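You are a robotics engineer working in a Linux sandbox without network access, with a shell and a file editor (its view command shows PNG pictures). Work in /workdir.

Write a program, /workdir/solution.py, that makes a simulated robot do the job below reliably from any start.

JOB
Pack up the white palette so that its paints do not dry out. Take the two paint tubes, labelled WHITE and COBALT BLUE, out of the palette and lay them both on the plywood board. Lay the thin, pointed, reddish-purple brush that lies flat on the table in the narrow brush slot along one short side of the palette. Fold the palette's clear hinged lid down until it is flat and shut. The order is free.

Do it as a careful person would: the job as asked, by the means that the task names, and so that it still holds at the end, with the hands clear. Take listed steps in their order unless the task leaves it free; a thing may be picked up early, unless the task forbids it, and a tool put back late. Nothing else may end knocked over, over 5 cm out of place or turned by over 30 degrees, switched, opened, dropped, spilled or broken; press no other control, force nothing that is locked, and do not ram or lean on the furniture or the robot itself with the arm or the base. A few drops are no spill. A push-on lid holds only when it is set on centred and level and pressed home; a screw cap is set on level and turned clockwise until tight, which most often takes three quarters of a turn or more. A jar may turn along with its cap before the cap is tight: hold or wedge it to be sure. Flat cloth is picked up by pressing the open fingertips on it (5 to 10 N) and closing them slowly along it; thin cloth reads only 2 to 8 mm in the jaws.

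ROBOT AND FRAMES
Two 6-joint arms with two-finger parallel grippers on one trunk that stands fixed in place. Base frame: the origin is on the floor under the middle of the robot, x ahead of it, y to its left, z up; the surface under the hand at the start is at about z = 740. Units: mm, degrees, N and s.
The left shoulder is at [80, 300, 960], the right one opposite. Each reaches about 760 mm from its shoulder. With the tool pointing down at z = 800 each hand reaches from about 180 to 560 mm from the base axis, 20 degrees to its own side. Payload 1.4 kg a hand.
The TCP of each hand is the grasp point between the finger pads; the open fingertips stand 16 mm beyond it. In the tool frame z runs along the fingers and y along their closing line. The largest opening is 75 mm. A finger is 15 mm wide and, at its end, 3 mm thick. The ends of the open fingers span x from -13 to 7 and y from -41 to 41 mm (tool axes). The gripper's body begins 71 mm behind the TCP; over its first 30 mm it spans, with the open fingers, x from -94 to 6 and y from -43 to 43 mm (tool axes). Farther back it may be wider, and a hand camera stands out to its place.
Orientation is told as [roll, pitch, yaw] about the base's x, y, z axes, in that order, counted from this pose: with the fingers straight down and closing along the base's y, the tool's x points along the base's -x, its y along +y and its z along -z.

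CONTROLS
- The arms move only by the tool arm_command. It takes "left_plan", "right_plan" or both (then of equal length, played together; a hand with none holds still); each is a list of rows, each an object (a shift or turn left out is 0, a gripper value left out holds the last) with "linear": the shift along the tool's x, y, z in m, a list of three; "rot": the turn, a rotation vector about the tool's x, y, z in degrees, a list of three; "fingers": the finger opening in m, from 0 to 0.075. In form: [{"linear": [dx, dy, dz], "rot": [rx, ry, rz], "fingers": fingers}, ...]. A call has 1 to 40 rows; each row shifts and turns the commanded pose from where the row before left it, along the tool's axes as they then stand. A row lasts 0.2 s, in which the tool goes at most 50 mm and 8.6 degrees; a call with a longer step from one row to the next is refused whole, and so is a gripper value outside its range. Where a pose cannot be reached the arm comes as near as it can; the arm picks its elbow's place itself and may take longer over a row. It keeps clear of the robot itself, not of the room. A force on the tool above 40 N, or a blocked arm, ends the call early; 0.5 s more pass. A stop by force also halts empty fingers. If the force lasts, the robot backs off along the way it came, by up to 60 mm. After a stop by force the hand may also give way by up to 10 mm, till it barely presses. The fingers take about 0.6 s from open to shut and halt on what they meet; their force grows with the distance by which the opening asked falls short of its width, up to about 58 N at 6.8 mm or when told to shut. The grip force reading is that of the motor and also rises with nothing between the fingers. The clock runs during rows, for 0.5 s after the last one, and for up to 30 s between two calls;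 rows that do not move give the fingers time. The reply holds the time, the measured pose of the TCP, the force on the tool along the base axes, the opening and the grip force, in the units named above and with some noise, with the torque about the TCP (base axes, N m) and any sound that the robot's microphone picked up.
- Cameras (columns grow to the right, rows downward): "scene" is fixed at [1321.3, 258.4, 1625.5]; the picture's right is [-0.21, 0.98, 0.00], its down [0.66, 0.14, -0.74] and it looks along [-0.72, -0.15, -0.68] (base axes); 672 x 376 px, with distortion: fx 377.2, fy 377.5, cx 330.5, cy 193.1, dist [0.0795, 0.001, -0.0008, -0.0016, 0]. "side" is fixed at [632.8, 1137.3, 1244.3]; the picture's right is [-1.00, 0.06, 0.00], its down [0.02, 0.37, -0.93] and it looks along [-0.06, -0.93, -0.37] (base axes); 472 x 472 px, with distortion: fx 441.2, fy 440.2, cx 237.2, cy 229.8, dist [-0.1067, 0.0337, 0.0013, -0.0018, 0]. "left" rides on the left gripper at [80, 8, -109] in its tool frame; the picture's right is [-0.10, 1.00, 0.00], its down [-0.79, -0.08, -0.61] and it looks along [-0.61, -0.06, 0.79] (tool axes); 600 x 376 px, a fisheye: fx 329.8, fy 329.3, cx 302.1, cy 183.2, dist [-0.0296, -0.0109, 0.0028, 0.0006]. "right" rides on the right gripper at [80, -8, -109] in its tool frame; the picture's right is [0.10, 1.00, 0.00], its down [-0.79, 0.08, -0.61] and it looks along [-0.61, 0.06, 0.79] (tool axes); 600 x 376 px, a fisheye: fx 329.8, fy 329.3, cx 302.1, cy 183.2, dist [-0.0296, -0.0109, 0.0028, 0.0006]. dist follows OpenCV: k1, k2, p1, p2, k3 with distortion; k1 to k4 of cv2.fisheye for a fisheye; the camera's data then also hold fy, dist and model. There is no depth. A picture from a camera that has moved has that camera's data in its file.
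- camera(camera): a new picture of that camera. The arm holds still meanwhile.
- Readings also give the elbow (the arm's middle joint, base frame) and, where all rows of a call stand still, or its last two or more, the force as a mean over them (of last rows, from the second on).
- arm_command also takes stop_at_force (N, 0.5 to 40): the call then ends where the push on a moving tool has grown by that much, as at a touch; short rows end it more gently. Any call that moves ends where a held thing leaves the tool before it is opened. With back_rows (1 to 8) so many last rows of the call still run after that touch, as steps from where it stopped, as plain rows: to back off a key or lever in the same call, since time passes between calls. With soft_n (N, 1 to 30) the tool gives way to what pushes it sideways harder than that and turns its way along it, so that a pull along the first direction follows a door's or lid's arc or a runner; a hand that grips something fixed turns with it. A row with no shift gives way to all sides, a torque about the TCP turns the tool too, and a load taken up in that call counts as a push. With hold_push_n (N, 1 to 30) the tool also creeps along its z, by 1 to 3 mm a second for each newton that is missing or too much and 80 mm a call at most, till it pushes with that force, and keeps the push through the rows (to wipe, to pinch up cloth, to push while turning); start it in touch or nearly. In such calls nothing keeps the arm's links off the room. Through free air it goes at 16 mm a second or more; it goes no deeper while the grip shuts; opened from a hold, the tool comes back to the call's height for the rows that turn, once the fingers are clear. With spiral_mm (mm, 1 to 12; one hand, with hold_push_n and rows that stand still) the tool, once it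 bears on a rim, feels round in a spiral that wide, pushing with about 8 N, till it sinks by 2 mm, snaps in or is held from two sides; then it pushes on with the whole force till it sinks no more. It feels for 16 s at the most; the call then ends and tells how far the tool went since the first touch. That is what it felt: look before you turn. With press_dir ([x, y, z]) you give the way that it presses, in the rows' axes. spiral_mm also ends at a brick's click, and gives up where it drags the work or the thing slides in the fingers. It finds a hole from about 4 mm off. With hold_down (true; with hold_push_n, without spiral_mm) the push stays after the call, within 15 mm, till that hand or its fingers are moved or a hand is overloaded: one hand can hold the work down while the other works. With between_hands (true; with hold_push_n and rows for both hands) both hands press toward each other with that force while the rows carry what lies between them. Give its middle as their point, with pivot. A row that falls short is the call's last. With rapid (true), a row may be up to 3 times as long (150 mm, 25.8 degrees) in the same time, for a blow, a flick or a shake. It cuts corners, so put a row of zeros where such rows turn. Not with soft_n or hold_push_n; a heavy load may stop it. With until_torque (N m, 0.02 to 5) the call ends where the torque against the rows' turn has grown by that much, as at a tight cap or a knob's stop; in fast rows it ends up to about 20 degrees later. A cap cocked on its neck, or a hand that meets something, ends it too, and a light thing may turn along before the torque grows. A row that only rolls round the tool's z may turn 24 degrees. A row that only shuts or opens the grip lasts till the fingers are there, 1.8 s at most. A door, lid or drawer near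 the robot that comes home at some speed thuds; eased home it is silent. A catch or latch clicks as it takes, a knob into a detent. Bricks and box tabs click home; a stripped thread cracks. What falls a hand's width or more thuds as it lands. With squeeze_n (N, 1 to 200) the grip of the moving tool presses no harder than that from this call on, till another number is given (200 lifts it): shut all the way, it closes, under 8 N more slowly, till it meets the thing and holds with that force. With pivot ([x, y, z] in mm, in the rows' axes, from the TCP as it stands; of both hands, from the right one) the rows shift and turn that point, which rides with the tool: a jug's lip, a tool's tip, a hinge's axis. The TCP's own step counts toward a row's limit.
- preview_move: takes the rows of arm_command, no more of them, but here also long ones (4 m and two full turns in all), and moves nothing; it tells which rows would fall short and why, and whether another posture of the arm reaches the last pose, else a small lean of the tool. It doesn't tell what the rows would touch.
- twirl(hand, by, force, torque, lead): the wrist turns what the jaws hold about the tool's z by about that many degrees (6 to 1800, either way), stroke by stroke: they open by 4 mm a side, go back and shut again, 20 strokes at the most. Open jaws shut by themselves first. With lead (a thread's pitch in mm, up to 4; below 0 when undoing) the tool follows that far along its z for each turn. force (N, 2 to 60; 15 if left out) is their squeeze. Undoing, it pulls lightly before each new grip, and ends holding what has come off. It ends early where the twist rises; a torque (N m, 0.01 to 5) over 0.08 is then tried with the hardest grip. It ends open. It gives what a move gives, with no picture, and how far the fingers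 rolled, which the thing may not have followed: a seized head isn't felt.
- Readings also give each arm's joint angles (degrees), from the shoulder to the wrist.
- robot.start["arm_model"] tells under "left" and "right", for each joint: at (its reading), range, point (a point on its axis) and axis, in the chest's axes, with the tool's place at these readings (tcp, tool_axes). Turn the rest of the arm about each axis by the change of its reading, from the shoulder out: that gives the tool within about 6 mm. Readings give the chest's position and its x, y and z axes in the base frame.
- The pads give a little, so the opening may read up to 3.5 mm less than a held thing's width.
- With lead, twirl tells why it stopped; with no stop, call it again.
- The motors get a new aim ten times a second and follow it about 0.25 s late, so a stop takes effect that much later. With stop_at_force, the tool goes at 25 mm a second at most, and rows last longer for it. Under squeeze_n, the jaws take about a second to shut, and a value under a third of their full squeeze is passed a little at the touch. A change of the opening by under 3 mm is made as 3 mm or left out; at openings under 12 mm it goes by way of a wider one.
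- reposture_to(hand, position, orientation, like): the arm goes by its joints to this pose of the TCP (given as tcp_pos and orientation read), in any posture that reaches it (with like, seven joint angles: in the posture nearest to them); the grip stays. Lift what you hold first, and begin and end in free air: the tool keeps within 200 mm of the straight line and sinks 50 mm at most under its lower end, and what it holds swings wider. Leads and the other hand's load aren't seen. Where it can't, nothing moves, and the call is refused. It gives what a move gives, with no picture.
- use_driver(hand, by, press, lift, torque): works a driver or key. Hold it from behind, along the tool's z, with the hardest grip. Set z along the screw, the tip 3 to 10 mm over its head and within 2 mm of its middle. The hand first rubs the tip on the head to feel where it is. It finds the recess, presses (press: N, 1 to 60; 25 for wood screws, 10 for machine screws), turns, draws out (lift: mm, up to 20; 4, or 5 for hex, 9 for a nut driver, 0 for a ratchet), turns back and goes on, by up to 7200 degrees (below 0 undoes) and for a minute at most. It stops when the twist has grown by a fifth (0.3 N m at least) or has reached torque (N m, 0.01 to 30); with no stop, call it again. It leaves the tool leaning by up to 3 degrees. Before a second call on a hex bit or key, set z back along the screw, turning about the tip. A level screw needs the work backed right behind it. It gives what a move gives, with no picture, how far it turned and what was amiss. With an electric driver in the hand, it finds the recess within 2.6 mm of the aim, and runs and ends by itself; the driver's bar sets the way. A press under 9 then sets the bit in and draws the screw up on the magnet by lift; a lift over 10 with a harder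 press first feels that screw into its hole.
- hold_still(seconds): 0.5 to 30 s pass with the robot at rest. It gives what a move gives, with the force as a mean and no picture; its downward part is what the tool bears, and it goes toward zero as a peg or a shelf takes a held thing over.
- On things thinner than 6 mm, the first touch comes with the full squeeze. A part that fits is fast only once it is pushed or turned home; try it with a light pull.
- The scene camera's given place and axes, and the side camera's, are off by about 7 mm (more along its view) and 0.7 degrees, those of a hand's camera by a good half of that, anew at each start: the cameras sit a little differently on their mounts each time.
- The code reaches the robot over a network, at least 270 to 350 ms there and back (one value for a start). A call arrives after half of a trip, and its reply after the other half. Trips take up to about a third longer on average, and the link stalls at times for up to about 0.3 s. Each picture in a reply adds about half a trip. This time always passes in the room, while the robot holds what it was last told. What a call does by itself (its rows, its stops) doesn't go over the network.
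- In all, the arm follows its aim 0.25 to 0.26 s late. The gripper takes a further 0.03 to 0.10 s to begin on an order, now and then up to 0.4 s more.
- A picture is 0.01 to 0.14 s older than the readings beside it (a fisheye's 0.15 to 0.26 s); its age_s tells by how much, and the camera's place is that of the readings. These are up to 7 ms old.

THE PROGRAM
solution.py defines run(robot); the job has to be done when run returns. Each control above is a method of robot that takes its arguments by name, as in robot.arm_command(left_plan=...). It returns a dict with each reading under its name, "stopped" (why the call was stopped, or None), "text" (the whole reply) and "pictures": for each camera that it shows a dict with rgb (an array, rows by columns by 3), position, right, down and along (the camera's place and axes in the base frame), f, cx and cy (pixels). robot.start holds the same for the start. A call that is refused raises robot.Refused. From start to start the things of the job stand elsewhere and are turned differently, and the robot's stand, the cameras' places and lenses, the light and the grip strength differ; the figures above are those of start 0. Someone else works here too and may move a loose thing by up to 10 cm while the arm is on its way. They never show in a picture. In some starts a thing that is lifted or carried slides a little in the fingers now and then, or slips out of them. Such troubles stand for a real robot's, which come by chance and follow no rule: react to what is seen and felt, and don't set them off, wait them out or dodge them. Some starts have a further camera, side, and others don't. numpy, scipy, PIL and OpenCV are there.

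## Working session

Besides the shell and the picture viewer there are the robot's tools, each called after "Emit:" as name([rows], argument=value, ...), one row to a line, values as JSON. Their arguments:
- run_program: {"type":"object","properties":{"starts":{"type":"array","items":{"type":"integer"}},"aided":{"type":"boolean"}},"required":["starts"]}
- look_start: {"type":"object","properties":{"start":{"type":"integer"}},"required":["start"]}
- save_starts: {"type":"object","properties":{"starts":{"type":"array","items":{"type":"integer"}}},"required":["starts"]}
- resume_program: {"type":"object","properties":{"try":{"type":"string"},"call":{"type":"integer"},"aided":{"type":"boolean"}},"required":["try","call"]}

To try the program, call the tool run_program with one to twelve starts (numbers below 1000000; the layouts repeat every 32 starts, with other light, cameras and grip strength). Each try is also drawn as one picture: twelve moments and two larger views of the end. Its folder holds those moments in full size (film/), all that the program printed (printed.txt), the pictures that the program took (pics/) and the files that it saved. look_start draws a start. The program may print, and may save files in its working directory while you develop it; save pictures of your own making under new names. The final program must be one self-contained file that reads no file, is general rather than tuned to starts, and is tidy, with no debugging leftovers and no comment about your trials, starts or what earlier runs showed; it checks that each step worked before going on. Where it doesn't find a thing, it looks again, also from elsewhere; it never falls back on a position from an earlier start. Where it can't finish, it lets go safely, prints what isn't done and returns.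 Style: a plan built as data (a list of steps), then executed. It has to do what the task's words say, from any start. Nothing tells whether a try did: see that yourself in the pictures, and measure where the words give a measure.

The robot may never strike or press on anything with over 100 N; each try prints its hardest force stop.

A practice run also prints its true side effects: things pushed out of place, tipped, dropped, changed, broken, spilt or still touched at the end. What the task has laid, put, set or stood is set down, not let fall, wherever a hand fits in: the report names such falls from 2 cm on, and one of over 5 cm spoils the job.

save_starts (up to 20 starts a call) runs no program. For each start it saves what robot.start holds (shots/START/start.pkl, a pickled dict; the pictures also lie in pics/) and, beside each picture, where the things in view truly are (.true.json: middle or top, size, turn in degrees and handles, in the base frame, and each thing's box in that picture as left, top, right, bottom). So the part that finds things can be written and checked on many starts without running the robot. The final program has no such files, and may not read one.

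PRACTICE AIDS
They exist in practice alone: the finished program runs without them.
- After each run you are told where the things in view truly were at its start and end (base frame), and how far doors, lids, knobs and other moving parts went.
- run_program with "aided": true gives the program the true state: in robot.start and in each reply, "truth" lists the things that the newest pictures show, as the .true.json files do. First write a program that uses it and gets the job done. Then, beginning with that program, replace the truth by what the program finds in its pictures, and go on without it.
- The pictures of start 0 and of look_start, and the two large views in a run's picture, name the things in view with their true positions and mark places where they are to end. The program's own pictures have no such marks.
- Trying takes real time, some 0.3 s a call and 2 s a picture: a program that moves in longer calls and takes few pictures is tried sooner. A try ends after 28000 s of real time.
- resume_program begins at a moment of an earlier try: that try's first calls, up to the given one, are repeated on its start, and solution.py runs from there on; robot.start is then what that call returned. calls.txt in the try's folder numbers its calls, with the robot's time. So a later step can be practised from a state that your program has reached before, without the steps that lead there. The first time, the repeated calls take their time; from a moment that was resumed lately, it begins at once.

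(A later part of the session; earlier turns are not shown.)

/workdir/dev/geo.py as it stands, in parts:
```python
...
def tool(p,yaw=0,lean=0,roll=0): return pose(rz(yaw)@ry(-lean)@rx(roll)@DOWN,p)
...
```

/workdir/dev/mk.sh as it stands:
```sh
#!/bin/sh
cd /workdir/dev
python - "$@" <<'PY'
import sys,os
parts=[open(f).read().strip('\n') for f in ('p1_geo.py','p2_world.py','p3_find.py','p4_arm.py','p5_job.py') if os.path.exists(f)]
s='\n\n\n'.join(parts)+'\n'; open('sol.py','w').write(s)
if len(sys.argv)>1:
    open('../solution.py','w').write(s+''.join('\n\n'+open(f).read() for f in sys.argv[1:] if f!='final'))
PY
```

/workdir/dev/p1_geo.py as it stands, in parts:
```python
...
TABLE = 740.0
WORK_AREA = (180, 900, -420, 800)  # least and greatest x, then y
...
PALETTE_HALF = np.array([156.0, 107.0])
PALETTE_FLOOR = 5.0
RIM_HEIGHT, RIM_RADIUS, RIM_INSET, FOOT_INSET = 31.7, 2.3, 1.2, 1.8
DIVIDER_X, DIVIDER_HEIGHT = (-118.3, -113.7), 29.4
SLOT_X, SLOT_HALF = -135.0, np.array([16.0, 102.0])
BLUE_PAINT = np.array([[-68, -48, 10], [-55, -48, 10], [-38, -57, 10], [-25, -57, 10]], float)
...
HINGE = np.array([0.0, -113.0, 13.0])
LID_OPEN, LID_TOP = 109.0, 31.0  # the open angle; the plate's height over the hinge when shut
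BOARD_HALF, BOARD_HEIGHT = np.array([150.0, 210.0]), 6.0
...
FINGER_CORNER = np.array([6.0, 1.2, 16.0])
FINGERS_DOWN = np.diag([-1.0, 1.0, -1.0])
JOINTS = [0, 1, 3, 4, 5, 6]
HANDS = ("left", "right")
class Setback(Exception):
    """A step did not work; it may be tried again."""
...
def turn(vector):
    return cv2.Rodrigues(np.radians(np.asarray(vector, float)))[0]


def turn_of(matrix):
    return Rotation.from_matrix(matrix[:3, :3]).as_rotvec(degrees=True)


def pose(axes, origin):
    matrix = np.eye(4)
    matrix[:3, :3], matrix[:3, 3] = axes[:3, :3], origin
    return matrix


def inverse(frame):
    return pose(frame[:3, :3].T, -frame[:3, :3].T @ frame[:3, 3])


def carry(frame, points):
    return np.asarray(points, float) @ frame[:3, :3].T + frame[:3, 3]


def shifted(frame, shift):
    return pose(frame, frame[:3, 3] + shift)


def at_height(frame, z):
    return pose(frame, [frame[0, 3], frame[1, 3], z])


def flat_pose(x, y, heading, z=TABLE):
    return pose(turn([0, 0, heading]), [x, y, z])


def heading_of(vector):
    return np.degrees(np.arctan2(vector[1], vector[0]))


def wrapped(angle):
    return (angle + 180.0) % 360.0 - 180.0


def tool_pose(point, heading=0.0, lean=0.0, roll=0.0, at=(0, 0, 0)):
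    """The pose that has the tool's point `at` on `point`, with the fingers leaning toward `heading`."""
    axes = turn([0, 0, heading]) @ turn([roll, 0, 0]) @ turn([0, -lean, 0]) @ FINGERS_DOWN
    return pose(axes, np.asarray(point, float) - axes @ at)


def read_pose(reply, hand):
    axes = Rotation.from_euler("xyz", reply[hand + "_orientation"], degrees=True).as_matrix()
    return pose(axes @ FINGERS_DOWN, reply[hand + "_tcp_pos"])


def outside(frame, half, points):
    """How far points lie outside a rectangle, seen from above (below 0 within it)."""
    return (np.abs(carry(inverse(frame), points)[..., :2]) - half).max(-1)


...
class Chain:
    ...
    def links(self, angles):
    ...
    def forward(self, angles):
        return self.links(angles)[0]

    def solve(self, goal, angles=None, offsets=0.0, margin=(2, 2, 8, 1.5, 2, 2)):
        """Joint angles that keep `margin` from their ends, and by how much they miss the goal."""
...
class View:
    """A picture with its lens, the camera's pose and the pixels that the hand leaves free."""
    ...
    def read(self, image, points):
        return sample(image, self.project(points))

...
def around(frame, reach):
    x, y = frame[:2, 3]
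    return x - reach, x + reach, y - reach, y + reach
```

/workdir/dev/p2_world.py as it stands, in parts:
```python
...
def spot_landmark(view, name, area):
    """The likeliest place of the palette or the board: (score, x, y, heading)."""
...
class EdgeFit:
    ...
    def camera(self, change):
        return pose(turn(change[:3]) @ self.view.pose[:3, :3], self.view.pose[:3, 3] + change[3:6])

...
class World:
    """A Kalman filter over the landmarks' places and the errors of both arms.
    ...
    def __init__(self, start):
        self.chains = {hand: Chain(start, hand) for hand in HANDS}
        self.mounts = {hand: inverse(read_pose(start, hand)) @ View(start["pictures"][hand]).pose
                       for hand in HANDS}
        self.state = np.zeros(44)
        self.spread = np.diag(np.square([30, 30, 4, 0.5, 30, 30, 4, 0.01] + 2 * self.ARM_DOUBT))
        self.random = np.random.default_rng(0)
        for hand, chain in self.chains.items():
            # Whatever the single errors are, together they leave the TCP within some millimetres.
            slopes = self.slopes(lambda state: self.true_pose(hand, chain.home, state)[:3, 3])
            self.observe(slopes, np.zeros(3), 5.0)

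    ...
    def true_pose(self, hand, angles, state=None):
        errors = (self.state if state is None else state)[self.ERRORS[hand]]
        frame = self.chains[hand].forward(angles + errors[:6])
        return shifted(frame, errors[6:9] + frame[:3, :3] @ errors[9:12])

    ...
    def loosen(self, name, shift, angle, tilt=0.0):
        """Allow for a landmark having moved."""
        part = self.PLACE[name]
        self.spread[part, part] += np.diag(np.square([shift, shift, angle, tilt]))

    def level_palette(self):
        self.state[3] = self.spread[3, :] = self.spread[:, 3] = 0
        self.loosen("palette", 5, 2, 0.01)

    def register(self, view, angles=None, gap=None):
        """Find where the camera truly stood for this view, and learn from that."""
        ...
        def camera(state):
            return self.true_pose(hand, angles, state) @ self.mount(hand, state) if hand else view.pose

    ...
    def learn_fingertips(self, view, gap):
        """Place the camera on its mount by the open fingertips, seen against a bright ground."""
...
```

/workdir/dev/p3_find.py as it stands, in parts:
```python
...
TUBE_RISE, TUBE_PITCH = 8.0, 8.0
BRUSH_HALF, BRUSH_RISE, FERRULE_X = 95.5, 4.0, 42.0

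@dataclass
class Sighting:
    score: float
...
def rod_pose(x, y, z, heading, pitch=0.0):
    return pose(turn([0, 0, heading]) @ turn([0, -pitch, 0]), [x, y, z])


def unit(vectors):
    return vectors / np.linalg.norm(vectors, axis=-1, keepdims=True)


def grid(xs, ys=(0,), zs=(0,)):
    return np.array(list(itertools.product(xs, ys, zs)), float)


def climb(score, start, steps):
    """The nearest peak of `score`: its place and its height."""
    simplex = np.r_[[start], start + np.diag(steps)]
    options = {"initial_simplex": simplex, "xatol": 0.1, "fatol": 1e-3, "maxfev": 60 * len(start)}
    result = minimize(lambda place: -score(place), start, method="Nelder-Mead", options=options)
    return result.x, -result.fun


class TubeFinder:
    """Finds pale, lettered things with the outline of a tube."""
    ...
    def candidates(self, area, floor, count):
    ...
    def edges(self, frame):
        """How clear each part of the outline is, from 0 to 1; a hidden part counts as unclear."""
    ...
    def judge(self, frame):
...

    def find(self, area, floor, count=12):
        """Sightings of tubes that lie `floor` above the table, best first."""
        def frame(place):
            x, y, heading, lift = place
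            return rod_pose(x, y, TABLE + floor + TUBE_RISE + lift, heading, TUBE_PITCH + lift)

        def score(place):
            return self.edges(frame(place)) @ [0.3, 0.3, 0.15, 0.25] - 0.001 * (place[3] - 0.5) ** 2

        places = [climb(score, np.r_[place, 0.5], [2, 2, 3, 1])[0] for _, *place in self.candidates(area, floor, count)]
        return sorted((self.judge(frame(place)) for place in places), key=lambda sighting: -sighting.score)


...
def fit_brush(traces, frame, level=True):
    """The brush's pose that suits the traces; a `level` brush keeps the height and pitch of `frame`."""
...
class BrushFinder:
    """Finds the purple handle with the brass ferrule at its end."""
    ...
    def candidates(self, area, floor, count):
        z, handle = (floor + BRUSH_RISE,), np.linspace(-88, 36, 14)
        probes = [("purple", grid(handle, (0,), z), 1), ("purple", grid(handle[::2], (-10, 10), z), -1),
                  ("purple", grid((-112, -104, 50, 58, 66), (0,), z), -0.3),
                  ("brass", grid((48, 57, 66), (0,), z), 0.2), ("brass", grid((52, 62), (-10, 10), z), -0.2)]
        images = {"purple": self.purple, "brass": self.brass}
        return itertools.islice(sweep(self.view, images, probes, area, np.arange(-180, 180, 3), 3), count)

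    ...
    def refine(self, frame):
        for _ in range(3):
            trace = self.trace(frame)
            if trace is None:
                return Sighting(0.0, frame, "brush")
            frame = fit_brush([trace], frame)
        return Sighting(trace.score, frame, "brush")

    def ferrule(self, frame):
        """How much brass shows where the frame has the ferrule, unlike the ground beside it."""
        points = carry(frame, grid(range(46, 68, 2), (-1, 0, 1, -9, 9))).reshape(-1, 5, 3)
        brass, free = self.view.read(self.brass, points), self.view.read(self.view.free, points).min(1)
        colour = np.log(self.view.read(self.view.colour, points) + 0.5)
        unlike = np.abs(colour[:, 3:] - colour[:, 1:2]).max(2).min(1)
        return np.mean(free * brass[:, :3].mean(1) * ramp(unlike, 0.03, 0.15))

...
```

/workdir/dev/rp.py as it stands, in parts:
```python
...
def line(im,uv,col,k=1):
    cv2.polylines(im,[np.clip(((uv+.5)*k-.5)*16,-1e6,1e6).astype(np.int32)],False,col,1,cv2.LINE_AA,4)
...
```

```bash
cd /workdir/dev; cat > p4_arm.py <<'EOF'
# ---------------------------------------------------------------- arms

def between(start, goal, shift, angle):
    """Poses on the straight way from start to goal, at most `shift` and `angle` apart."""
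    step = inverse(start) @ goal
    rotation = turn_of(step)
    count = int(max(np.linalg.norm(step[:3, 3]) / shift, np.linalg.norm(rotation) / angle)) + 1
    return [start @ pose(turn(rotation * part), step[:3, 3] * part) for part in np.arange(1, count + 1) / count]


class Arm:
    """Moves one hand to true poses.

    `wanted` are the joint readings that the arm is to have, and `lead` is how far the command runs
    ahead of them, against friction or in order to press. `aim` is the pose last commanded.
    """

    LAG = np.array([0.2, 0.7, 0.45, 0.3, 0.4, 0.27])  # how far friction holds each joint back
    STIFFNESS = np.array([1400, 1400, 1400, 250, 250, 250])  # N mm for each degree
    STILL = {"linear": [0, 0, 0]}

    def __init__(self, robot, world, hand):
        self.robot, self.world, self.hand = robot, world, hand
        self.chain = world.chains[hand]
        self.reply = robot.start
        self.sounds = []
        self.take_stock()

    @property
    def gap(self):
        return self.reply[self.hand + "_finger_gap"]

    @property
    def push(self):
        """How hard the hand bears down."""
        return self.reply.get(self.hand + "_mean force", self.reply[self.hand + "_force"])[2]

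    def take_stock(self):
        self.aim, self.wanted, self.lead = read_pose(self.reply, self.hand), self.angles(), np.zeros(6)

    def angles(self, frame=None):
        near = np.array(self.reply[self.hand + "_joint angles"])[JOINTS]
        return self.chain.solve(read_pose(self.reply, self.hand) if frame is None else frame, near, margin=-1)[0]

    def where(self):
        return self.world.true_pose(self.hand, self.angles())

    def bearing(self, point):
        return heading_of(point - self.chain.points[0])

    def reaches(self, goal):
        return self.world.angles_for(self.hand, goal, margin=(5, 5, 16, 4, 6, 6))[1] < 0.5

    def angles_for(self, goal, near=None):
        angles, miss = self.world.angles_for(self.hand, goal, near)
        if miss > 15:
            raise Setback(f"the way is out of the {self.hand} arm's reach")
        return angles

    def look(self):
        view = View(self.robot.camera(camera=self.hand)["pictures"][self.hand], self.hand)
        self.world.register(view, self.angles(view.pose @ inverse(self.world.mounts[self.hand])), self.gap)
        return view

    def send(self, rows, **options):
        """Run the rows; returns why they were cut short, if they were."""
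        self.reply = self.robot.arm_command(**{self.hand + "_plan": rows}, **options)
        self.sounds += [line for line in self.reply["text"].splitlines() if line.startswith("heard")]
        return self.reply["stopped"] or ("out of reach" if "out of reach" in self.reply["text"] else None)

    def play(self, commands, rest=1):
        rows = []
        for command in commands:
            for aim in between(self.aim, self.chain.forward(command), 48, 8.3):
                step, self.aim = inverse(self.aim) @ aim, aim
                rows.append({"linear": (step[:3, 3] / 1000).tolist(), "rot": turn_of(step).tolist()})
        rows += [self.STILL] * rest
        for first in range(0, len(rows), 40):
            trouble = self.send(rows[first:first + 40])
            if trouble:
                self.send([self.STILL])
                self.take_stock()
                raise Setback(f"the {self.hand} arm stopped: {trouble}")

    def fingers(self, gap, rest=1, **options):
        self.send([{"fingers": float(np.clip(gap, 0, 75)) / 1000}] + [self.STILL] * rest, **options)

    def follow(self, postures, speed):
        """Run through the postures at `speed` mm a second, starting and ending softly."""
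        postures = np.array([self.wanted] + postures)
        frames = [self.chain.forward(angles) for angles in postures]
        steps = [inverse(one) @ other for one, other in zip(frames, frames[1:])]
        rows = [max(np.linalg.norm(step[:3, 3]) / (0.2 * speed), np.linalg.norm(turn_of(step)) / 6) for step in steps]
        clock = np.r_[0, np.cumsum(np.add(rows, 1e-6))]
        count = int(clock[-1]) + (3 if clock[-1] > 1 else 1)
        pace = np.minimum(3, np.minimum(np.arange(count) + 1, count - np.arange(count)))
        commands = []
        for time in np.cumsum(pace) / pace.sum() * clock[-1]:
            angles = np.array([np.interp(time, clock, joint) for joint in postures.T])
            step, self.wanted = angles - self.wanted, angles
            self.lead += (self.LAG * np.sign(step) - self.lead) * np.minimum(1, np.abs(step) / 0.15)
            commands.append(angles + self.lead)
        self.play(commands)

    def glide(self, *goals, speed=60):
        """Go along straight lines through the goals."""
        start, postures = self.world.true_pose(self.hand, self.wanted), [self.wanted]
        for goal in goals:
            for frame in between(start, goal, 20, 6):
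                postures.append(self.angles_for(frame, postures[-1]))
            start = goal
        self.follow(postures[1:], speed)

    def travel(self, goal, clear=TABLE + 80, speed=160):
        """Rise to the height `clear`, swing by the joints to above the goal, and come down on it."""
        def raised(angles):
            frame = self.world.true_pose(self.hand, angles)
            return self.world.angles_for(self.hand, at_height(frame, max(frame[2, 3], clear)), angles)[0]

        last = self.angles_for(goal)
        first, above = raised(self.wanted), raised(last)
        swing = np.linspace(first, above, int(np.abs(above - first).max() / 5) + 2)
        self.follow([raised(angles) for angles in swing] + [last], speed)

    def settle(self, goal, tolerance=1.0, tries=4):
        """Work off what the soft joints leave of a move; returns the shift that is still missing."""
        self.wanted, command = self.angles_for(goal, self.wanted), self.wanted + self.lead
        for attempt in range(tries + 1):
            self.lead = command - self.wanted
            missing = goal[:3, 3] - self.where()[:3, 3]
            if attempt == tries or (np.hypot(*missing[:2]) < tolerance and abs(missing[2]) < 1.5 * tolerance):
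                return missing
            angles = self.angles()
            way = np.sign(self.wanted - angles)
            stretch = way * np.clip(way * (command - angles), 0.7 * self.LAG, 2.5 * self.LAG)
            command = np.where(np.abs(self.wanted - angles) > 0.06, self.wanted + stretch, command)
            self.play([command])

    def bear(self, force):
        """Bear straight down with about `force` newtons from where the hand is."""
        self.wanted = self.angles()
        frame, points, axes = self.chain.links(self.wanted)
        self.lead = np.cross(axes, carry(frame, FINGERTIPS) - points) @ [0, 0, -force] / self.STIFFNESS
        self.play([self.wanted + self.lead], rest=2)
EOF
python - <<'EOF'
p=open('/workdir/dev/p1_geo.py').read()
p=p.replace("FINGERS_DOWN =","FINGERTIPS = np.array([6.0, 0.0, 16.0])  # the lowest point of leaning fingers\nFINGERS_DOWN =")
open('/workdir/dev/p1_geo.py','w').write(p)
p=open('/workdir/dev/p3_find.py').read()
p=p.replace("self.view.read(self.view.free, points).min(1)\n        colour","self.view.read(self.view.free, points)[:, 1]\n        colour")
open('/workdir/dev/p3_find.py','w').write(p)
EOF
cat > p5_job.py <<'EOF'
# ---------------------------------------------------------------- the job

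CARRY_HEIGHT = 44.0  # of a carried thing's underside over the table, just clear of the palette's rim


@dataclass(frozen=True)
class Handling:
    """How one kind of thing is held. `dip` is how far the fingertips reach below its axis."""
    holds: tuple
    rise: float
    dip: float
    opening: float
    squeeze: float
    widths: tuple


BRUSH = Handling(holds=(0, -15, 18, -30, 34), rise=BRUSH_RISE, dip=3.5, opening=24, squeeze=25, widths=(2, 11))
TUBE = Handling(holds=(14, 24, 2), rise=TUBE_RISE, dip=8, opening=42, squeeze=15, widths=(14, 38))


@dataclass(frozen=True)
class Grip:
    """The hand's heading, lean and roll, and the place along the thing where it holds it."""
    hold: float
    heading: float
    lean: float
    roll: float

    def on(self, thing, handling):
        point = carry(thing, [self.hold, 0, 0]) + turn([0, 0, self.heading]) @ turn([self.roll, 0, 0]) @ [-3, 0, -handling.dip]
        return tool_pose(point, self.heading, self.lean, self.roll, FINGERTIPS)


def backed_off(frame, distance):
    """A pose up and back from `frame`, halfway between straight up and along the fingers."""
    return shifted(frame, distance * unit([0, 0, 1] - frame[:3, 2]))


def lid_frame(palette, angle):
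    """On the hinge, with y toward the lid's free edge and z through its top."""
    return palette @ pose(turn([angle, 0, 0]), HINGE)


def fouls(palette, tool, gap):
    """Whether the hand would meet the palette's walls, its open lid or the table."""
    along = np.arange(16, -50, -4)
    fingers = [[x, side * (gap / 2 + share * thickness), z] for z, thickness in zip(along, np.interp(-along, [-16, 5, 48], [3, 7.6, 24]))
               for x, side, share in itertools.product((-12, -3, 6), (-1, 1), (0, 1))]
    bulk = np.r_[grid((-94, -44, 6), (-48, 0, 48), (-71, -130)), grid((66, 94), (-20, 20), (-95, -123))]
    x, y, z = carry(inverse(palette) @ tool, fingers).T
    beyond = np.maximum(np.abs(x) - PALETTE_HALF[0], np.abs(y) - PALETTE_HALF[1])
    walls = (np.abs(beyond + RIM_INSET) < 2.5) | ((np.abs(x - np.mean(DIVIDER_X)) < 2.5) & (beyond < 0))
    low = carry(tool, bulk)[:, 2] - TABLE < np.where(outside(palette, PALETTE_HALF, carry(tool, bulk)) < 8, 39, 16)
    lid = carry(inverse(lid_frame(palette, LID_OPEN)) @ tool, np.r_[fingers, bulk])
    return (walls & (z < DIVIDER_HEIGHT)).any() or low.any() or ((np.abs(lid[:, 0]) < 175) & (lid[:, 2] > 5)).any()


class Job:
    def __init__(self, robot):
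        self.robot = robot
        self.world = World(robot.start)
        self.left, self.right = (Arm(robot, self.world, hand) for hand in HANDS)
        self.located = self.calibrated = self.right_parked = self.lid_down = self.lid_latched = False
        self.brush = None
        self.tubes_on_board = []
        self.taken_from = None

    @property
    def palette(self):
        return self.world.frame("palette")

    @property
    def board(self):
        return self.world.frame("board")

    # ---- looking

    def look_at(self, point, distance=300, heading=None, aside=0, leans=range(6, 39, 4), slant=20):
        """Take a picture with the left hand, so that the point shows beyond the open fingers."""
        arm, point = self.left, np.asarray(point, float)
        at = self.world.mounts[arm.hand][:3, 3] * [1, 0, 1] + turn([0, -slant, 0]) @ [0, 0, distance]
        heading = aside + (arm.bearing(point) if heading is None else heading)
        for share, lean in itertools.product((0, 0.5, 1), leans):
            goal = tool_pose(point, heading + share * wrapped(arm.bearing(point) - heading), lean, at=at)
            if goal[2, 3] > TABLE + 65 and not fouls(self.palette, goal, 75) and arm.reaches(goal):
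                arm.travel(goal)
                if arm.gap < 70:
                    arm.fingers(75)
                return arm.look()
        return None

    @staticmethod
    def confirm(view, name):
        count, share = view.seen[name]
        if count < 12 or share < 0.5:
            raise Setback(f"the {name} is not where it was expected")

    def locate_landmarks(self):
        cameras = [name for name in ("scene", "side") if name in self.robot.start["pictures"]]
        views = [View(self.robot.camera(camera=name)["pictures"][name]) for name in cameras]
        for name, least in (("palette", 0.35), ("board", 0.12)):
            spots = (spot_landmark(view, name, WORK_AREA) for view in views)
            place = next((place for score, *place in spots if score > least), None)
            if place is None:
                raise Setback(f"the {name} is not to be seen")
            self.world.put(name, place)
        for view in views:
            self.world.register(view)
        self.located = True

    def calibrate(self):
        """See the left fingertips against the board; the brightest of several pictures has no specks."""
        brightest = 0
        for count, shift in enumerate(((-30, 40), (-30, -40), (20, 0), (-60, 0), (0, 70))):
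            view = self.look_at(self.board[:3, 3] + [*shift, 0], 290, slant=30)
            if view is not None:
                view.rgb = brightest = np.maximum(brightest, view.rgb)
                if count and self.world.learn_fingertips(view, self.left.gap):
                    break
        self.calibrated = True

    def park_right(self):
        """Take the right hand away from the open lid, and over it to its far side."""
        arm, here = self.right, self.right.where()
        lid = lid_frame(self.palette, LID_OPEN)
        inside = carry(inverse(lid), here[:3, 3])[2] < LID_TOP
        arm.glide(shifted(here, self.palette[:3, :3] @ [0, 30 if inside else -15, 15]))
        arm.travel(tool_pose([300, self.palette[1, 3] - 330, TABLE + 290], 0, 20), clear=TABLE + 290)
        self.right_parked = True

    # ---- picking and placing

    def plan_grip(self, thing, handling, opening, suits=lambda grip: True):
        """The most natural grip that the left arm reaches without touching anything else."""
        arm, options = self.left, []
        for (rank, hold), flip, skew, lean, roll in itertools.product(
                enumerate(handling.holds), (0, 180), (0, -8, 8), range(6, 39, 4), (0, -6, 6, -12, 12)):
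            heading = wrapped(heading_of(thing[:3, 0]) + flip + skew)
            twist = abs(wrapped(heading - arm.bearing(thing[:3, 3]) + 15))
            cost = 5 * rank + 2.5 * abs(skew) + 1.5 * abs(roll) + abs(lean - 14) + max(0, lean - 30) + twist / 6
            if twist < 125:
                options.append((cost, Grip(hold, heading, lean, roll)))
        for _, grip in sorted(options, key=lambda option: option[0]):
            goal = grip.on(thing, handling)
            if (not fouls(self.palette, goal, opening) and arm.reaches(goal)
                    and arm.reaches(shifted(goal, [0, 0, CARRY_HEIGHT])) and suits(grip)):
                return grip
        raise Setback("there is no way to grip the thing where it lies")

    def check_hold(self, handling):
        if not handling.widths[0] < self.left.gap < handling.widths[1]:
            raise Setback("the thing is not in the fingers")

    def grasp(self, thing, grip, handling, touch):
        """Go down from the hovering pose and shut the fingers; returns the thing's pose in the hand."""
        arm, goal = self.left, grip.on(thing, handling)
        near = backed_off(goal, 2 * handling.rise + 12)
        arm.glide(near)
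        arm.settle(near, 1.5)
        arm.glide(goal, speed=30)
        arm.settle(goal, tries=3)
        if touch:
            arm.bear(touch)
        held = inverse(arm.where()) @ thing
        arm.fingers(0, rest=3, squeeze_n=handling.squeeze)
        self.taken_from = arm.where(), handling
        self.check_hold(handling)
        axis = unit(held[:3, 0] * [1, 0, 1])
        side = [0, np.sign(held[1, 1]), 0]
        return pose(np.array([axis, side, np.cross(axis, side)]).T, held[:3, 3] * [1, 0, 1])

    def convey(self, goal, held, handling):
        """Lift the held thing just over the palette's rim and bring it level to above `goal`."""
        arm = self.left

        def lifted(tool):
            return shifted(tool, [0, 0, max(12, TABLE + CARRY_HEIGHT + handling.rise - (tool @ held)[2, 3])])

        up = lifted(arm.where())
        arm.glide(up, speed=45)
        arm.settle(up, 2, tries=2)
        self.check_hold(handling)
        arm.glide(lifted(goal), speed=90)
        self.check_hold(handling)

    def release(self, opening):
        self.left.fingers(opening, rest=2)
        self.taken_from = None
        here = self.left.where()
        self.left.glide(shifted(here, [0, 0, 12]), backed_off(here, 70), speed=50)

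    def let_go(self):
        """Put back what is still held, and lift both hands clear."""
        if self.taken_from is not None:
            origin, handling = self.taken_from
            if self.left.gap > 2:
                height = max(self.left.where()[2, 3], origin[2, 3])
                self.left.glide(at_height(origin, height), origin)
            self.release(self.left.gap + 8)
        for arm in (self.left, self.right):
            here = arm.where()
            if here[2, 3] < TABLE + 80:
                arm.glide(backed_off(here, TABLE + 90 - here[2, 3]))

    # ---- the brush

    @property
    def slot(self):
        return self.palette @ flat_pose(SLOT_X, 0, -90, PALETTE_FLOOR)

    def brush_views(self):
        """Pictures in which the brush may show, the likeliest first."""
        if self.brush is not None:
            in_slot = outside(self.slot, SLOT_HALF, self.brush[:3, 3]) < 10
            yield self.look_at(self.brush[:3, 3], 280, heading_of(self.slot[:3, 0]) if in_slot else None)
        gap = (carry(self.palette, [0, PALETTE_HALF[1], 0]) * 3 + self.board[:3, 3]) / 4
        for shift, distance in (((-20, 0), 400), ((-130, 0), 340), ((80, 0), 340), ((-80, 150), 380), ((60, 150), 380)):
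            yield self.look_at(gap + [*shift, 0], distance)
        yield self.look_at(self.slot[:3, 3], 280, heading_of(self.slot[:3, 0]))
        yield self.look_at(self.palette[:3, 3], 340)

    def locate_brush(self):
        for view in filter(None, self.brush_views()):
            finder = BrushFinder(view)
            sighting = finder.find(around(view.pose, 420), 0)[0]
            for aside in (0, 30):
                if 0.2 < sighting.score < 0.6 or (sighting.score > 0.2 and np.linalg.norm((sighting.frame - finder.view.pose)[:3, 3]) > 380):
                    finder = BrushFinder(self.look_at(carry(sighting.frame, [-27, 0, 0]), 320, aside=aside) or view)
                    sighting = finder.find(around(sighting.frame, 130), 0)[0]
            if sighting.score >= 0.6:
                return self.brush_in_space(finder, sighting.frame)
        raise Setback("the brush is not to be seen")

    def brush_in_space(self, finder, frame):
        """Give a sighting its height: that of the table or the board, or else by a second picture."""
        trace = finder.trace(frame)
        if outside(self.palette, PALETTE_HALF, carry(frame, grid((-55, 0, 55)))).min() > 0:
            on_board = np.mean(outside(self.board, BOARD_HALF, carry(frame, grid((-55, 0, 55)))) < 0)
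            return fit_brush([trace], shifted(frame, [0, 0, BOARD_HEIGHT * on_board]))
        seen_along = heading_of((frame - finder.view.pose)[:3, 3])
        for aside in (30, -30, 55):
            view = self.look_at(frame[:3, 3], 260, seen_along, aside)
            if view is not None:
                other = BrushFinder(view)
                sighting = other.find(around(frame, 60), 0)[0]
                if sighting.score > 0.35:
                    return fit_brush([trace, replace(other.trace(sighting.frame), whole=sighting.score > 0.6)], frame, level=False)
        raise Setback("the brush shows from one side only")

    def brush_is_stowed(self):
        self.brush = self.locate_brush()
        ends = carry(inverse(self.slot) @ self.brush, grid((-BRUSH_HALF, BRUSH_HALF)))
        return bool((np.abs(ends) < [*(SLOT_HALF + 6), 16]).all())

    def stow_brush(self):
        arm = self.left

        def in_slot(grip):
            flip = 180 * (abs(wrapped(grip.heading - heading_of(self.brush[:3, 0]))) > 90)
            return self.slot @ flat_pose(0, 0, flip, BRUSH_RISE + 5)

        def suits(grip):
            goal = replace(grip, heading=heading_of(self.slot[:3, 0]), roll=0).on(in_slot(grip), BRUSH)
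            return not fouls(self.palette, goal, 8) and arm.reaches(goal) and arm.reaches(shifted(goal, [0, 0, 40]))

        opening = 14 if outside(self.slot, SLOT_HALF, self.brush[:3, 3]) < 0 else BRUSH.opening
        grip = self.plan_grip(self.brush, BRUSH, opening, suits)
        arm.travel(backed_off(grip.on(self.brush, BRUSH), 75))
        arm.fingers(opening)
        sighting = BrushFinder(arm.look()).refine(self.brush)
        if sighting.score < 0.5 or np.linalg.norm((sighting.frame - self.brush)[:3, 3]) > 15:
            raise Setback("the brush is no longer where it was seen")
        grip = replace(grip, heading=grip.heading + wrapped(heading_of(sighting.frame[:3, 0]) - heading_of(self.brush[:3, 0])))
        self.brush = sighting.frame
        held = self.grasp(self.brush, grip, BRUSH, touch=3 * (self.brush[2, 3] < TABLE + 12))
        self.draw_from_under_palette()
        self.convey(in_slot(grip) @ inverse(held), held, BRUSH)
        self.confirm(arm.look(), "palette")
        goal = in_slot(grip) @ inverse(held)
        self.brush = in_slot(grip)
        arm.glide(shifted(goal, [0, 0, 30]))
        arm.settle(shifted(goal, [0, 0, 30]))
        arm.glide(goal, speed=25)
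        arm.settle(goal, 1.5, tries=2)
        self.release(14)

    def draw_from_under_palette(self):
        """Where an end of the gripped brush is under the palette's edge, slide it out before lifting."""
        ends = carry(self.brush, grid((-BRUSH_HALF, BRUSH_HALF)))
        depths = -outside(self.palette, PALETTE_HALF, ends)
        if depths.max() > -5 and depths.min() < -20 and self.brush[2, 3] < TABLE + 10:
            way = unit((ends[depths.argmin()] - ends[depths.argmax()]) * [1, 1, 0])
            length = next(step for step in range(10, 200, 5) if outside(self.palette, PALETTE_HALF, ends + step * way).min() > 10 or step > 80)
            self.left.glide(shifted(self.left.where(), length * way + [0, 0, 2]), speed=25)
            self.world.level_palette()

    # ---- the tubes

    def on_board(self, tube):
        return outside(self.board, BOARD_HALF, carry(tube, grid((-56, 60), (-15, 15)))).max() < 0

    @staticmethod
    def tubes_in(view, area, floor, least=0.85):
        found = []
        for sighting in TubeFinder(view).find(area, floor) if view else ():
            apart = all(outside(other.frame, (70, 20), sighting.frame[:3, 3]) > 0 for other in found)
            if sighting.score >= least and apart:
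                found.append(sighting)
        return found

    def board_holds(self, count):
        """Whether that many tubes are seen to lie wholly on the board."""
        if len(self.tubes_on_board) < count:
            return False
        middle = carry(self.board, np.mean([tube[:3, 3] for tube in self.tubes_on_board], axis=0))
        most = []
        for distance, aside in ((300, 0), (300, -35), (380, 30)):
            view = self.look_at(middle, distance, aside=aside)
            found = self.tubes_in(view, around(self.board, 230), BOARD_HEIGHT, 0.75)
            most = max(most, [inverse(self.board) @ item.frame for item in found if self.on_board(item.frame)], key=len)
            if len(most) >= count:
                break
        self.tubes_on_board = most
        return len(most) >= count

    def locate_loose_tube(self):
        """A tube that is not yet on the board, and the height of what it lies on."""
        middle = self.palette[:3, 3]
        gap = (middle + self.board[:3, 3]) / 2
        for point, distance, aside in ((middle, 290, 15), (middle, 290, -10), (gap, 340, 0), (middle, 340, 35),
                                       (gap - [120, 0, 0], 340, 0), (gap + [100, 0, 0], 340, 0), (self.board[:3, 3], 380, 0)):
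            view = self.look_at(point, distance, aside=aside)
            floor = PALETTE_FLOOR if point is middle else 0
            found = [item for item in self.tubes_in(view, around(pose(np.eye(3), point), 200), floor) if not self.on_board(item.frame)]
            if found:
                return max(found[:2], key=lambda item: item.frame[1, 3] + 300 * item.score).frame, floor
        raise Setback("no tube is to be seen off the board")

    def spot_on_board(self, tube, tool):
        """Where the tube is to lie, in the board's frame, when it is held by a hand at `tool`."""
        level = rod_pose(*tube[:3, 3], heading_of(tube[:3, 0]))
        heading = heading_of(np.cross(tool[:3, 1], [0, 0, 1]))
        others = [self.board @ other for other in self.tubes_on_board]
        best = self.board[:3, 3] + [-30, -10 if others else 60, 0]
        points = carry(self.board, grid(range(-75, 76, 15), range(-135, 136, 15), (BOARD_HEIGHT + TUBE_RISE,)))
        for point in sorted(points, key=lambda point: np.linalg.norm(point - best)):
            spot = rod_pose(*point, heading_of(tube[:3, 0]) + self.left.bearing(point) - heading)
            goal = spot @ inverse(level) @ tool
            roomy = all(outside(other, (75, 68), carry(spot, grid((-56, 0, 60)))).min() > 0 for other in others)
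            if roomy and self.left.reaches(goal) and self.left.reaches(shifted(goal, [0, 0, CARRY_HEIGHT])):
                return inverse(self.board) @ spot, inverse(self.board) @ goal
        raise Setback("there is no free place on the board within reach")

    def move_tube(self):
        arm = self.left
        tube, floor = self.locate_loose_tube()
        grip = self.plan_grip(tube, TUBE, TUBE.opening)
        arm.travel(backed_off(grip.on(tube, TUBE), 85))
        sighting = TubeFinder(arm.look()).refine(tube, floor)
        change = carry(inverse(tube) @ sighting.frame, [grip.hold, 0, 0])[1]
        if sighting.score < 0.55 or abs(change) > 8:
            raise Setback("the tube is no longer where it was seen")
        if sighting.score > 0.85:
            tube = shifted(tube, tube[:3, 1] * change)
        arm.fingers(TUBE.opening)
        held = self.grasp(tube, grip, TUBE, touch=0)
        spot, goal = self.spot_on_board(arm.where() @ held, arm.where())
        self.convey(self.board @ goal, held, TUBE)
        self.confirm(arm.look(), "board")
        goal = self.board @ goal
        arm.glide(at_height(goal, arm.where()[2, 3]), goal, speed=40)
        arm.settle(goal, 2, tries=2)
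        arm.bear(2.5)
        self.tubes_on_board.append(spot)
        self.release(TUBE.opening + 6)

    # ---- the lid

    def pusher(self, angle, over, reach=200):
        """The right hand with its shut fingertips `over` the top of the lid at that angle."""
        point = carry(lid_frame(self.palette, angle), [np.interp(angle, [0, 60], [-70, -100]), reach, LID_TOP + over])
        heading = heading_of(self.palette[:3, 0]) + np.interp(angle, [0, 70], [30, 0])
        return tool_pose(point, heading, np.interp(angle, [0, 70], [22, 16]), max(0, angle - 85), FINGERTIPS)

    def prop(self, angle, reach=208):
        """The left hand with its shut fingers under the lid's free edge at that angle."""
        point = carry(lid_frame(self.palette, angle), [-10, reach, np.interp(angle, [0, 60], [2, 24])])
        return tool_pose(point, heading_of(self.palette[:3, 0]) + 15, 0, -62, (-3, 0, 16))

    def lower_lid(self):
        """The right hand tips the lid over onto the left fingers, and both bring it down together."""
        left, right = self.left, self.right
        left.fingers(0)
        right.travel(shifted(self.pusher(LID_OPEN, 50), [-30, 0, 105]), clear=TABLE + 280)
        self.confirm(right.look(), "palette")
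        right.fingers(0)
        left.travel(self.prop(56))
        right.glide(shifted(self.pusher(LID_OPEN, 55), [0, 0, 70]), self.pusher(LID_OPEN, 50), speed=90)
        right.glide(*[self.pusher(angle, 8) for angle in (LID_OPEN, 100, 90, 80, 70, 60)], speed=50)
        for angle in (46, 34, 22, 14):
            left.glide(self.prop(angle), speed=45)
            right.glide(self.pusher(angle + 2, 8))
        left.glide(self.prop(8), self.prop(6.5, 222), self.prop(4.5, 245), self.prop(6, 265), speed=25)
        left.glide(shifted(self.prop(6, 320), [0, 0, 90]), speed=90)
        self.lid_down = True

    def latch_lid(self):
        arm = self.right
        arm.glide(self.pusher(0, 60, 205))
        arm.look()
        arm.glide(self.pusher(0, 25, 208), self.pusher(0, 9, 208), speed=30)
        arm.sounds.clear()
        for force in (4, 10, 16, 21, 26, 30, 34):
            arm.bear(force)
            print(force, arm.push, (carry(inverse(lid_frame(self.palette, 0)) @ arm.where(), FINGERTIPS) - [0, 0, LID_TOP]).round(1), arm.sounds)
            if any("click" in sound for sound in arm.sounds):
                self.lid_latched = True
                break
        arm.bear(3)
        arm.glide(backed_off(arm.where(), 80))


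@dataclass(frozen=True)
class Step:
    """`act` is tried until `check` finds the goal met, provided that the goals in `needs` are."""
    goal: str
    check: object
    act: object
    needs: tuple = ()
    tries: int = 3


PLAN = [
    Step("palette and board found", lambda job: job.located, Job.locate_landmarks),
    Step("right hand clear of the lid", lambda job: job.right_parked, Job.park_right),
    Step("left hand calibrated", lambda job: job.calibrated, Job.calibrate),
    Step("brush in its slot", Job.brush_is_stowed, Job.stow_brush, tries=6),
    Step("one tube on the board", lambda job: job.board_holds(1), Job.move_tube, tries=5),
    Step("both tubes on the board", lambda job: job.board_holds(2), Job.move_tube, tries=5),
    Step("lid folded down", lambda job: job.lid_down, Job.lower_lid),
    Step("lid latched", lambda job: job.lid_latched, Job.latch_lid),
]


def achieve(job, step):
    for attempt in range(step.tries + 1):
        try:
            if step.check(job):
                return True
            if attempt < step.tries:
                step.act(job)
        except Setback as trouble:
            print(f"{step.goal}: {trouble}")
            job.let_go()
    return False


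def run(robot):
    job = Job(robot)
    for step in PLAN:
        if not achieve(job, step):
            print("Not done:", step.goal)
            return
    print("Done.")
EOF
python - <<'EOF'
p=open('/workdir/dev/p1_geo.py').read()
p=p.replace("SLOT_X, SLOT_HALF = -135.0, np.array([16.0, 102.0])","SLOT_X, SLOT_HALF = -135.0, np.array([102.0, 16.0])")
open('/workdir/dev/p1_geo.py','w').write(p)
p=open('/workdir/dev/p2_world.py').read()
p=p.replace('''    def level_palette(self):''','''    def put(self, name, place):
        """Start a landmark anew from a rough x, y and heading."""
        self.state[self.PLACE[name]][:3] = place
        self.loosen(name, 30, 4)

    def level_palette(self):''').replace("[30, 30, 4, 0.5, 30, 30, 4, 0.01]","[1, 1, 1, 0.5, 1, 1, 1, 0.01]")
open('/workdir/dev/p2_world.py','w').write(p)
p=open('/workdir/dev/p3_find.py').read()
a=p.index("    def find(self, area, floor, count=12)"); b=p.index("@dataclass\nclass Trace")
p=p[:a]+'''    def refine(self, start, floor):
        """Fit the outline of a tube that lies near `start`, about `floor` above the table."""
        def frame(place):
            x, y, heading, lift = place
            return rod_pose(x, y, TABLE + floor + TUBE_RISE + lift, heading, TUBE_PITCH + lift)

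        def score(place):
            return self.edges(frame(place)) @ [0.3, 0.3, 0.15, 0.25] - 0.001 * (place[3] - 0.5) ** 2

        return self.judge(frame(climb(score, np.r_[start[:2, 3], heading_of(start[:3, 0]), 0.5], [2, 2, 3, 1])))

    def find(self, area, floor, count=12):
        """Sightings of tubes, best first."""
        found = [self.refine(flat_pose(*place), floor) for _, *place in self.candidates(area, floor, count)]
        return sorted(found, key=lambda sighting: -sighting.score)


'''+p[b:]
p=p.replace('"""The nearest peak of `score`: its place and its height."""','"""The place of the nearest peak of `score`."""').replace('''    result = minimize(lambda place: -score(place), start, method="Nelder-Mead", options=options)
    return result.x, -result.fun''','''    return minimize(lambda place: -score(place), start, method="Nelder-Mead", options=options).x''')
open('/workdir/dev/p3_find.py','w').write(p)
EOF
cat > dbg.py <<'EOF'
import pickle, time as _t
class Rec:
    def __init__(s,robot):
        s.r=robot; s.start=robot.start; s.Refused=robot.Refused; s.f=open('log.pkl','wb'); pickle.dump(('start',{},robot.start),s.f); s.n=0
    def __getattr__(s,name):
        fn=getattr(s.r,name)
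        def call(**k):
            out=fn(**k); s.n+=1; pickle.dump((name,k,out),s.f); s.f.flush(); return out
        return call
_run=run
def _fmt(x):
    if isinstance(x,np.ndarray) and x.shape==(4,4): return f'<{x[0,3]:.1f} {x[1,3]:.1f} {x[2,3]:.1f} h{heading_of(x[:3,0]):.1f} p{np.degrees(np.arcsin(x[2,0])):.1f}>'
    if isinstance(x,np.ndarray): return str(x.round(1).tolist())
    if isinstance(x,Sighting): return f'{x.name} {x.score:.2f} {_fmt(x.frame)}'
    if isinstance(x,View): return 'view '+' '.join(f'{a}/{b:.2f}' for a,b in x.seen.values())
    if isinstance(x,(list,tuple)): return '['+', '.join(_fmt(i) for i in x[:4])+']'
    if isinstance(x,Grip): return f'Grip({x.hold},{x.heading:.0f},{x.lean},{x.roll})'
    return str(x)[:60]
def run(robot):
    robot=Rec(robot); out=open('trace.txt','w')
    def spy(cls,name):
        if not hasattr(cls,name): return
        fn=getattr(cls,name)
        def w(self,*a,**k):
            t=_t.process_time(); r=fn(self,*a,**k); t=_t.process_time()-t
            extra=f' gap {self.gap} push {self.push} tip {_fmt(carry(self.where(),FINGERTIPS))} {self.sounds}' if name in ('settle','bear','fingers') else ''
            if name=='look': extra=' '+_fmt(self.world.state[:8])
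            if name=='learn_fingertips': extra=' '+_fmt(self.state[23:26])
            print(robot.n,cls.__name__[0]+'.'+name,_fmt(a[0]) if name in ('bear','fingers') else '',_fmt(r)+extra,f'({t:.1f}s)' if t>1 else '',file=out,flush=True); return r
        setattr(cls,name,w)
    for cls,names in ((Job,'plan_grip grasp locate_brush brush_is_stowed board_holds locate_loose_tube spot_on_board brush_in_hand lid_height'),(Arm,'settle bear fingers look'),(TubeFinder,'find'),(BrushFinder,'find'),(World,'learn_fingertips level_palette')):
        for n in names.split(): spy(cls,n)
    _run(robot)
EOF
./mk.sh dbg.py; python -c "
import sys; sys.path.insert(0,'/workdir'); import solution"; df -h /workdir | tail -1
```

```text
/dev/vda        252G  2.1G   80G   3% /
```

Emit:
run_program(starts=[1], aided=true)

```text
start 1: the program ran to its end; ended at 240 s after 115 calls; force stops 0; side effects: none; picture: runs/008_start1/film.png
truly, at the start (base frame, mm): round brush middle [406.0, 188.0, 744.0], turned 176.0 degrees; palette brush slot top [363.0, -31.0, 745.0], turned 90.0 degrees; paint tube middle [488.0, -44.0, 753.0], turned -110.0 degrees; plywood drawing board middle [495.0, 392.0, 743.0], turned 91.0 degrees; paint tube middle [491.0, 1.0, 754.0], turned -107.0 degrees; palette lid middle [499.0, -212.0, 853.0], turned to 109.0 degrees (shut 0.0, open 109.0); tube cap middle [438.0, 17.0, 762.0], turned -107.0 degrees; tube cap middle [436.0, -25.0, 761.0], turned -110.0 degrees; palette middle [499.0, -31.0, 756.0], turned 90.0 degrees
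truly, at the end (base frame, mm): round brush middle [361.0, -32.0, 749.0], turned 90.0 degrees; palette brush slot top [363.0, -31.0, 745.0], turned 90.0 degrees; paint tube middle [465.0, 376.0, 754.0], turned -79.0 degrees; plywood drawing board middle [495.0, 392.0, 743.0], turned 91.0 degrees; paint tube middle [461.0, 451.0, 754.0], turned -70.0 degrees; palette lid middle [499.0, -28.0, 784.0], turned to -0.0 degrees (shut 0.0, open 109.0); palette middle [499.0, -31.0, 756.0], turned 90.0 degrees; tube cap middle [411.0, 366.0, 762.0], turned -79.0 degrees; tube cap middle [410.0, 432.0, 762.0], turned -70.0 degrees; upper paint drawer middle [835.0, -40.0, 835.0], slid to 0.0 (shut 0.0, open 155.0); test board middle [855.0, -37.0, 890.0], turned -175.0 degrees; lower paint drawer middle [835.0, -40.0, 769.0], slid to 0.0 (shut 0.0, open 155.0)
truly, parts that move: palette lid turns from 0 (shut) to 109 (open) degrees: 109 at the start, -0 to 109 on the way, -0 at the end; upper paint drawer slides from 0 (shut) to 155 (open) mm: 0 at the start, 0 to 0 on the way, 0 at the end; lower paint drawer slides from 0 (shut) to 155 (open) mm: 0 at the start, 0 to 0 on the way, 0 at the end
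4 3.73 [-71.1 207.9  12.1] []
10 9.11 [-71.5 207.7   9.6] []
16 11.87 [-72.  207.6   2.4] ['heard: click']
Done.
```

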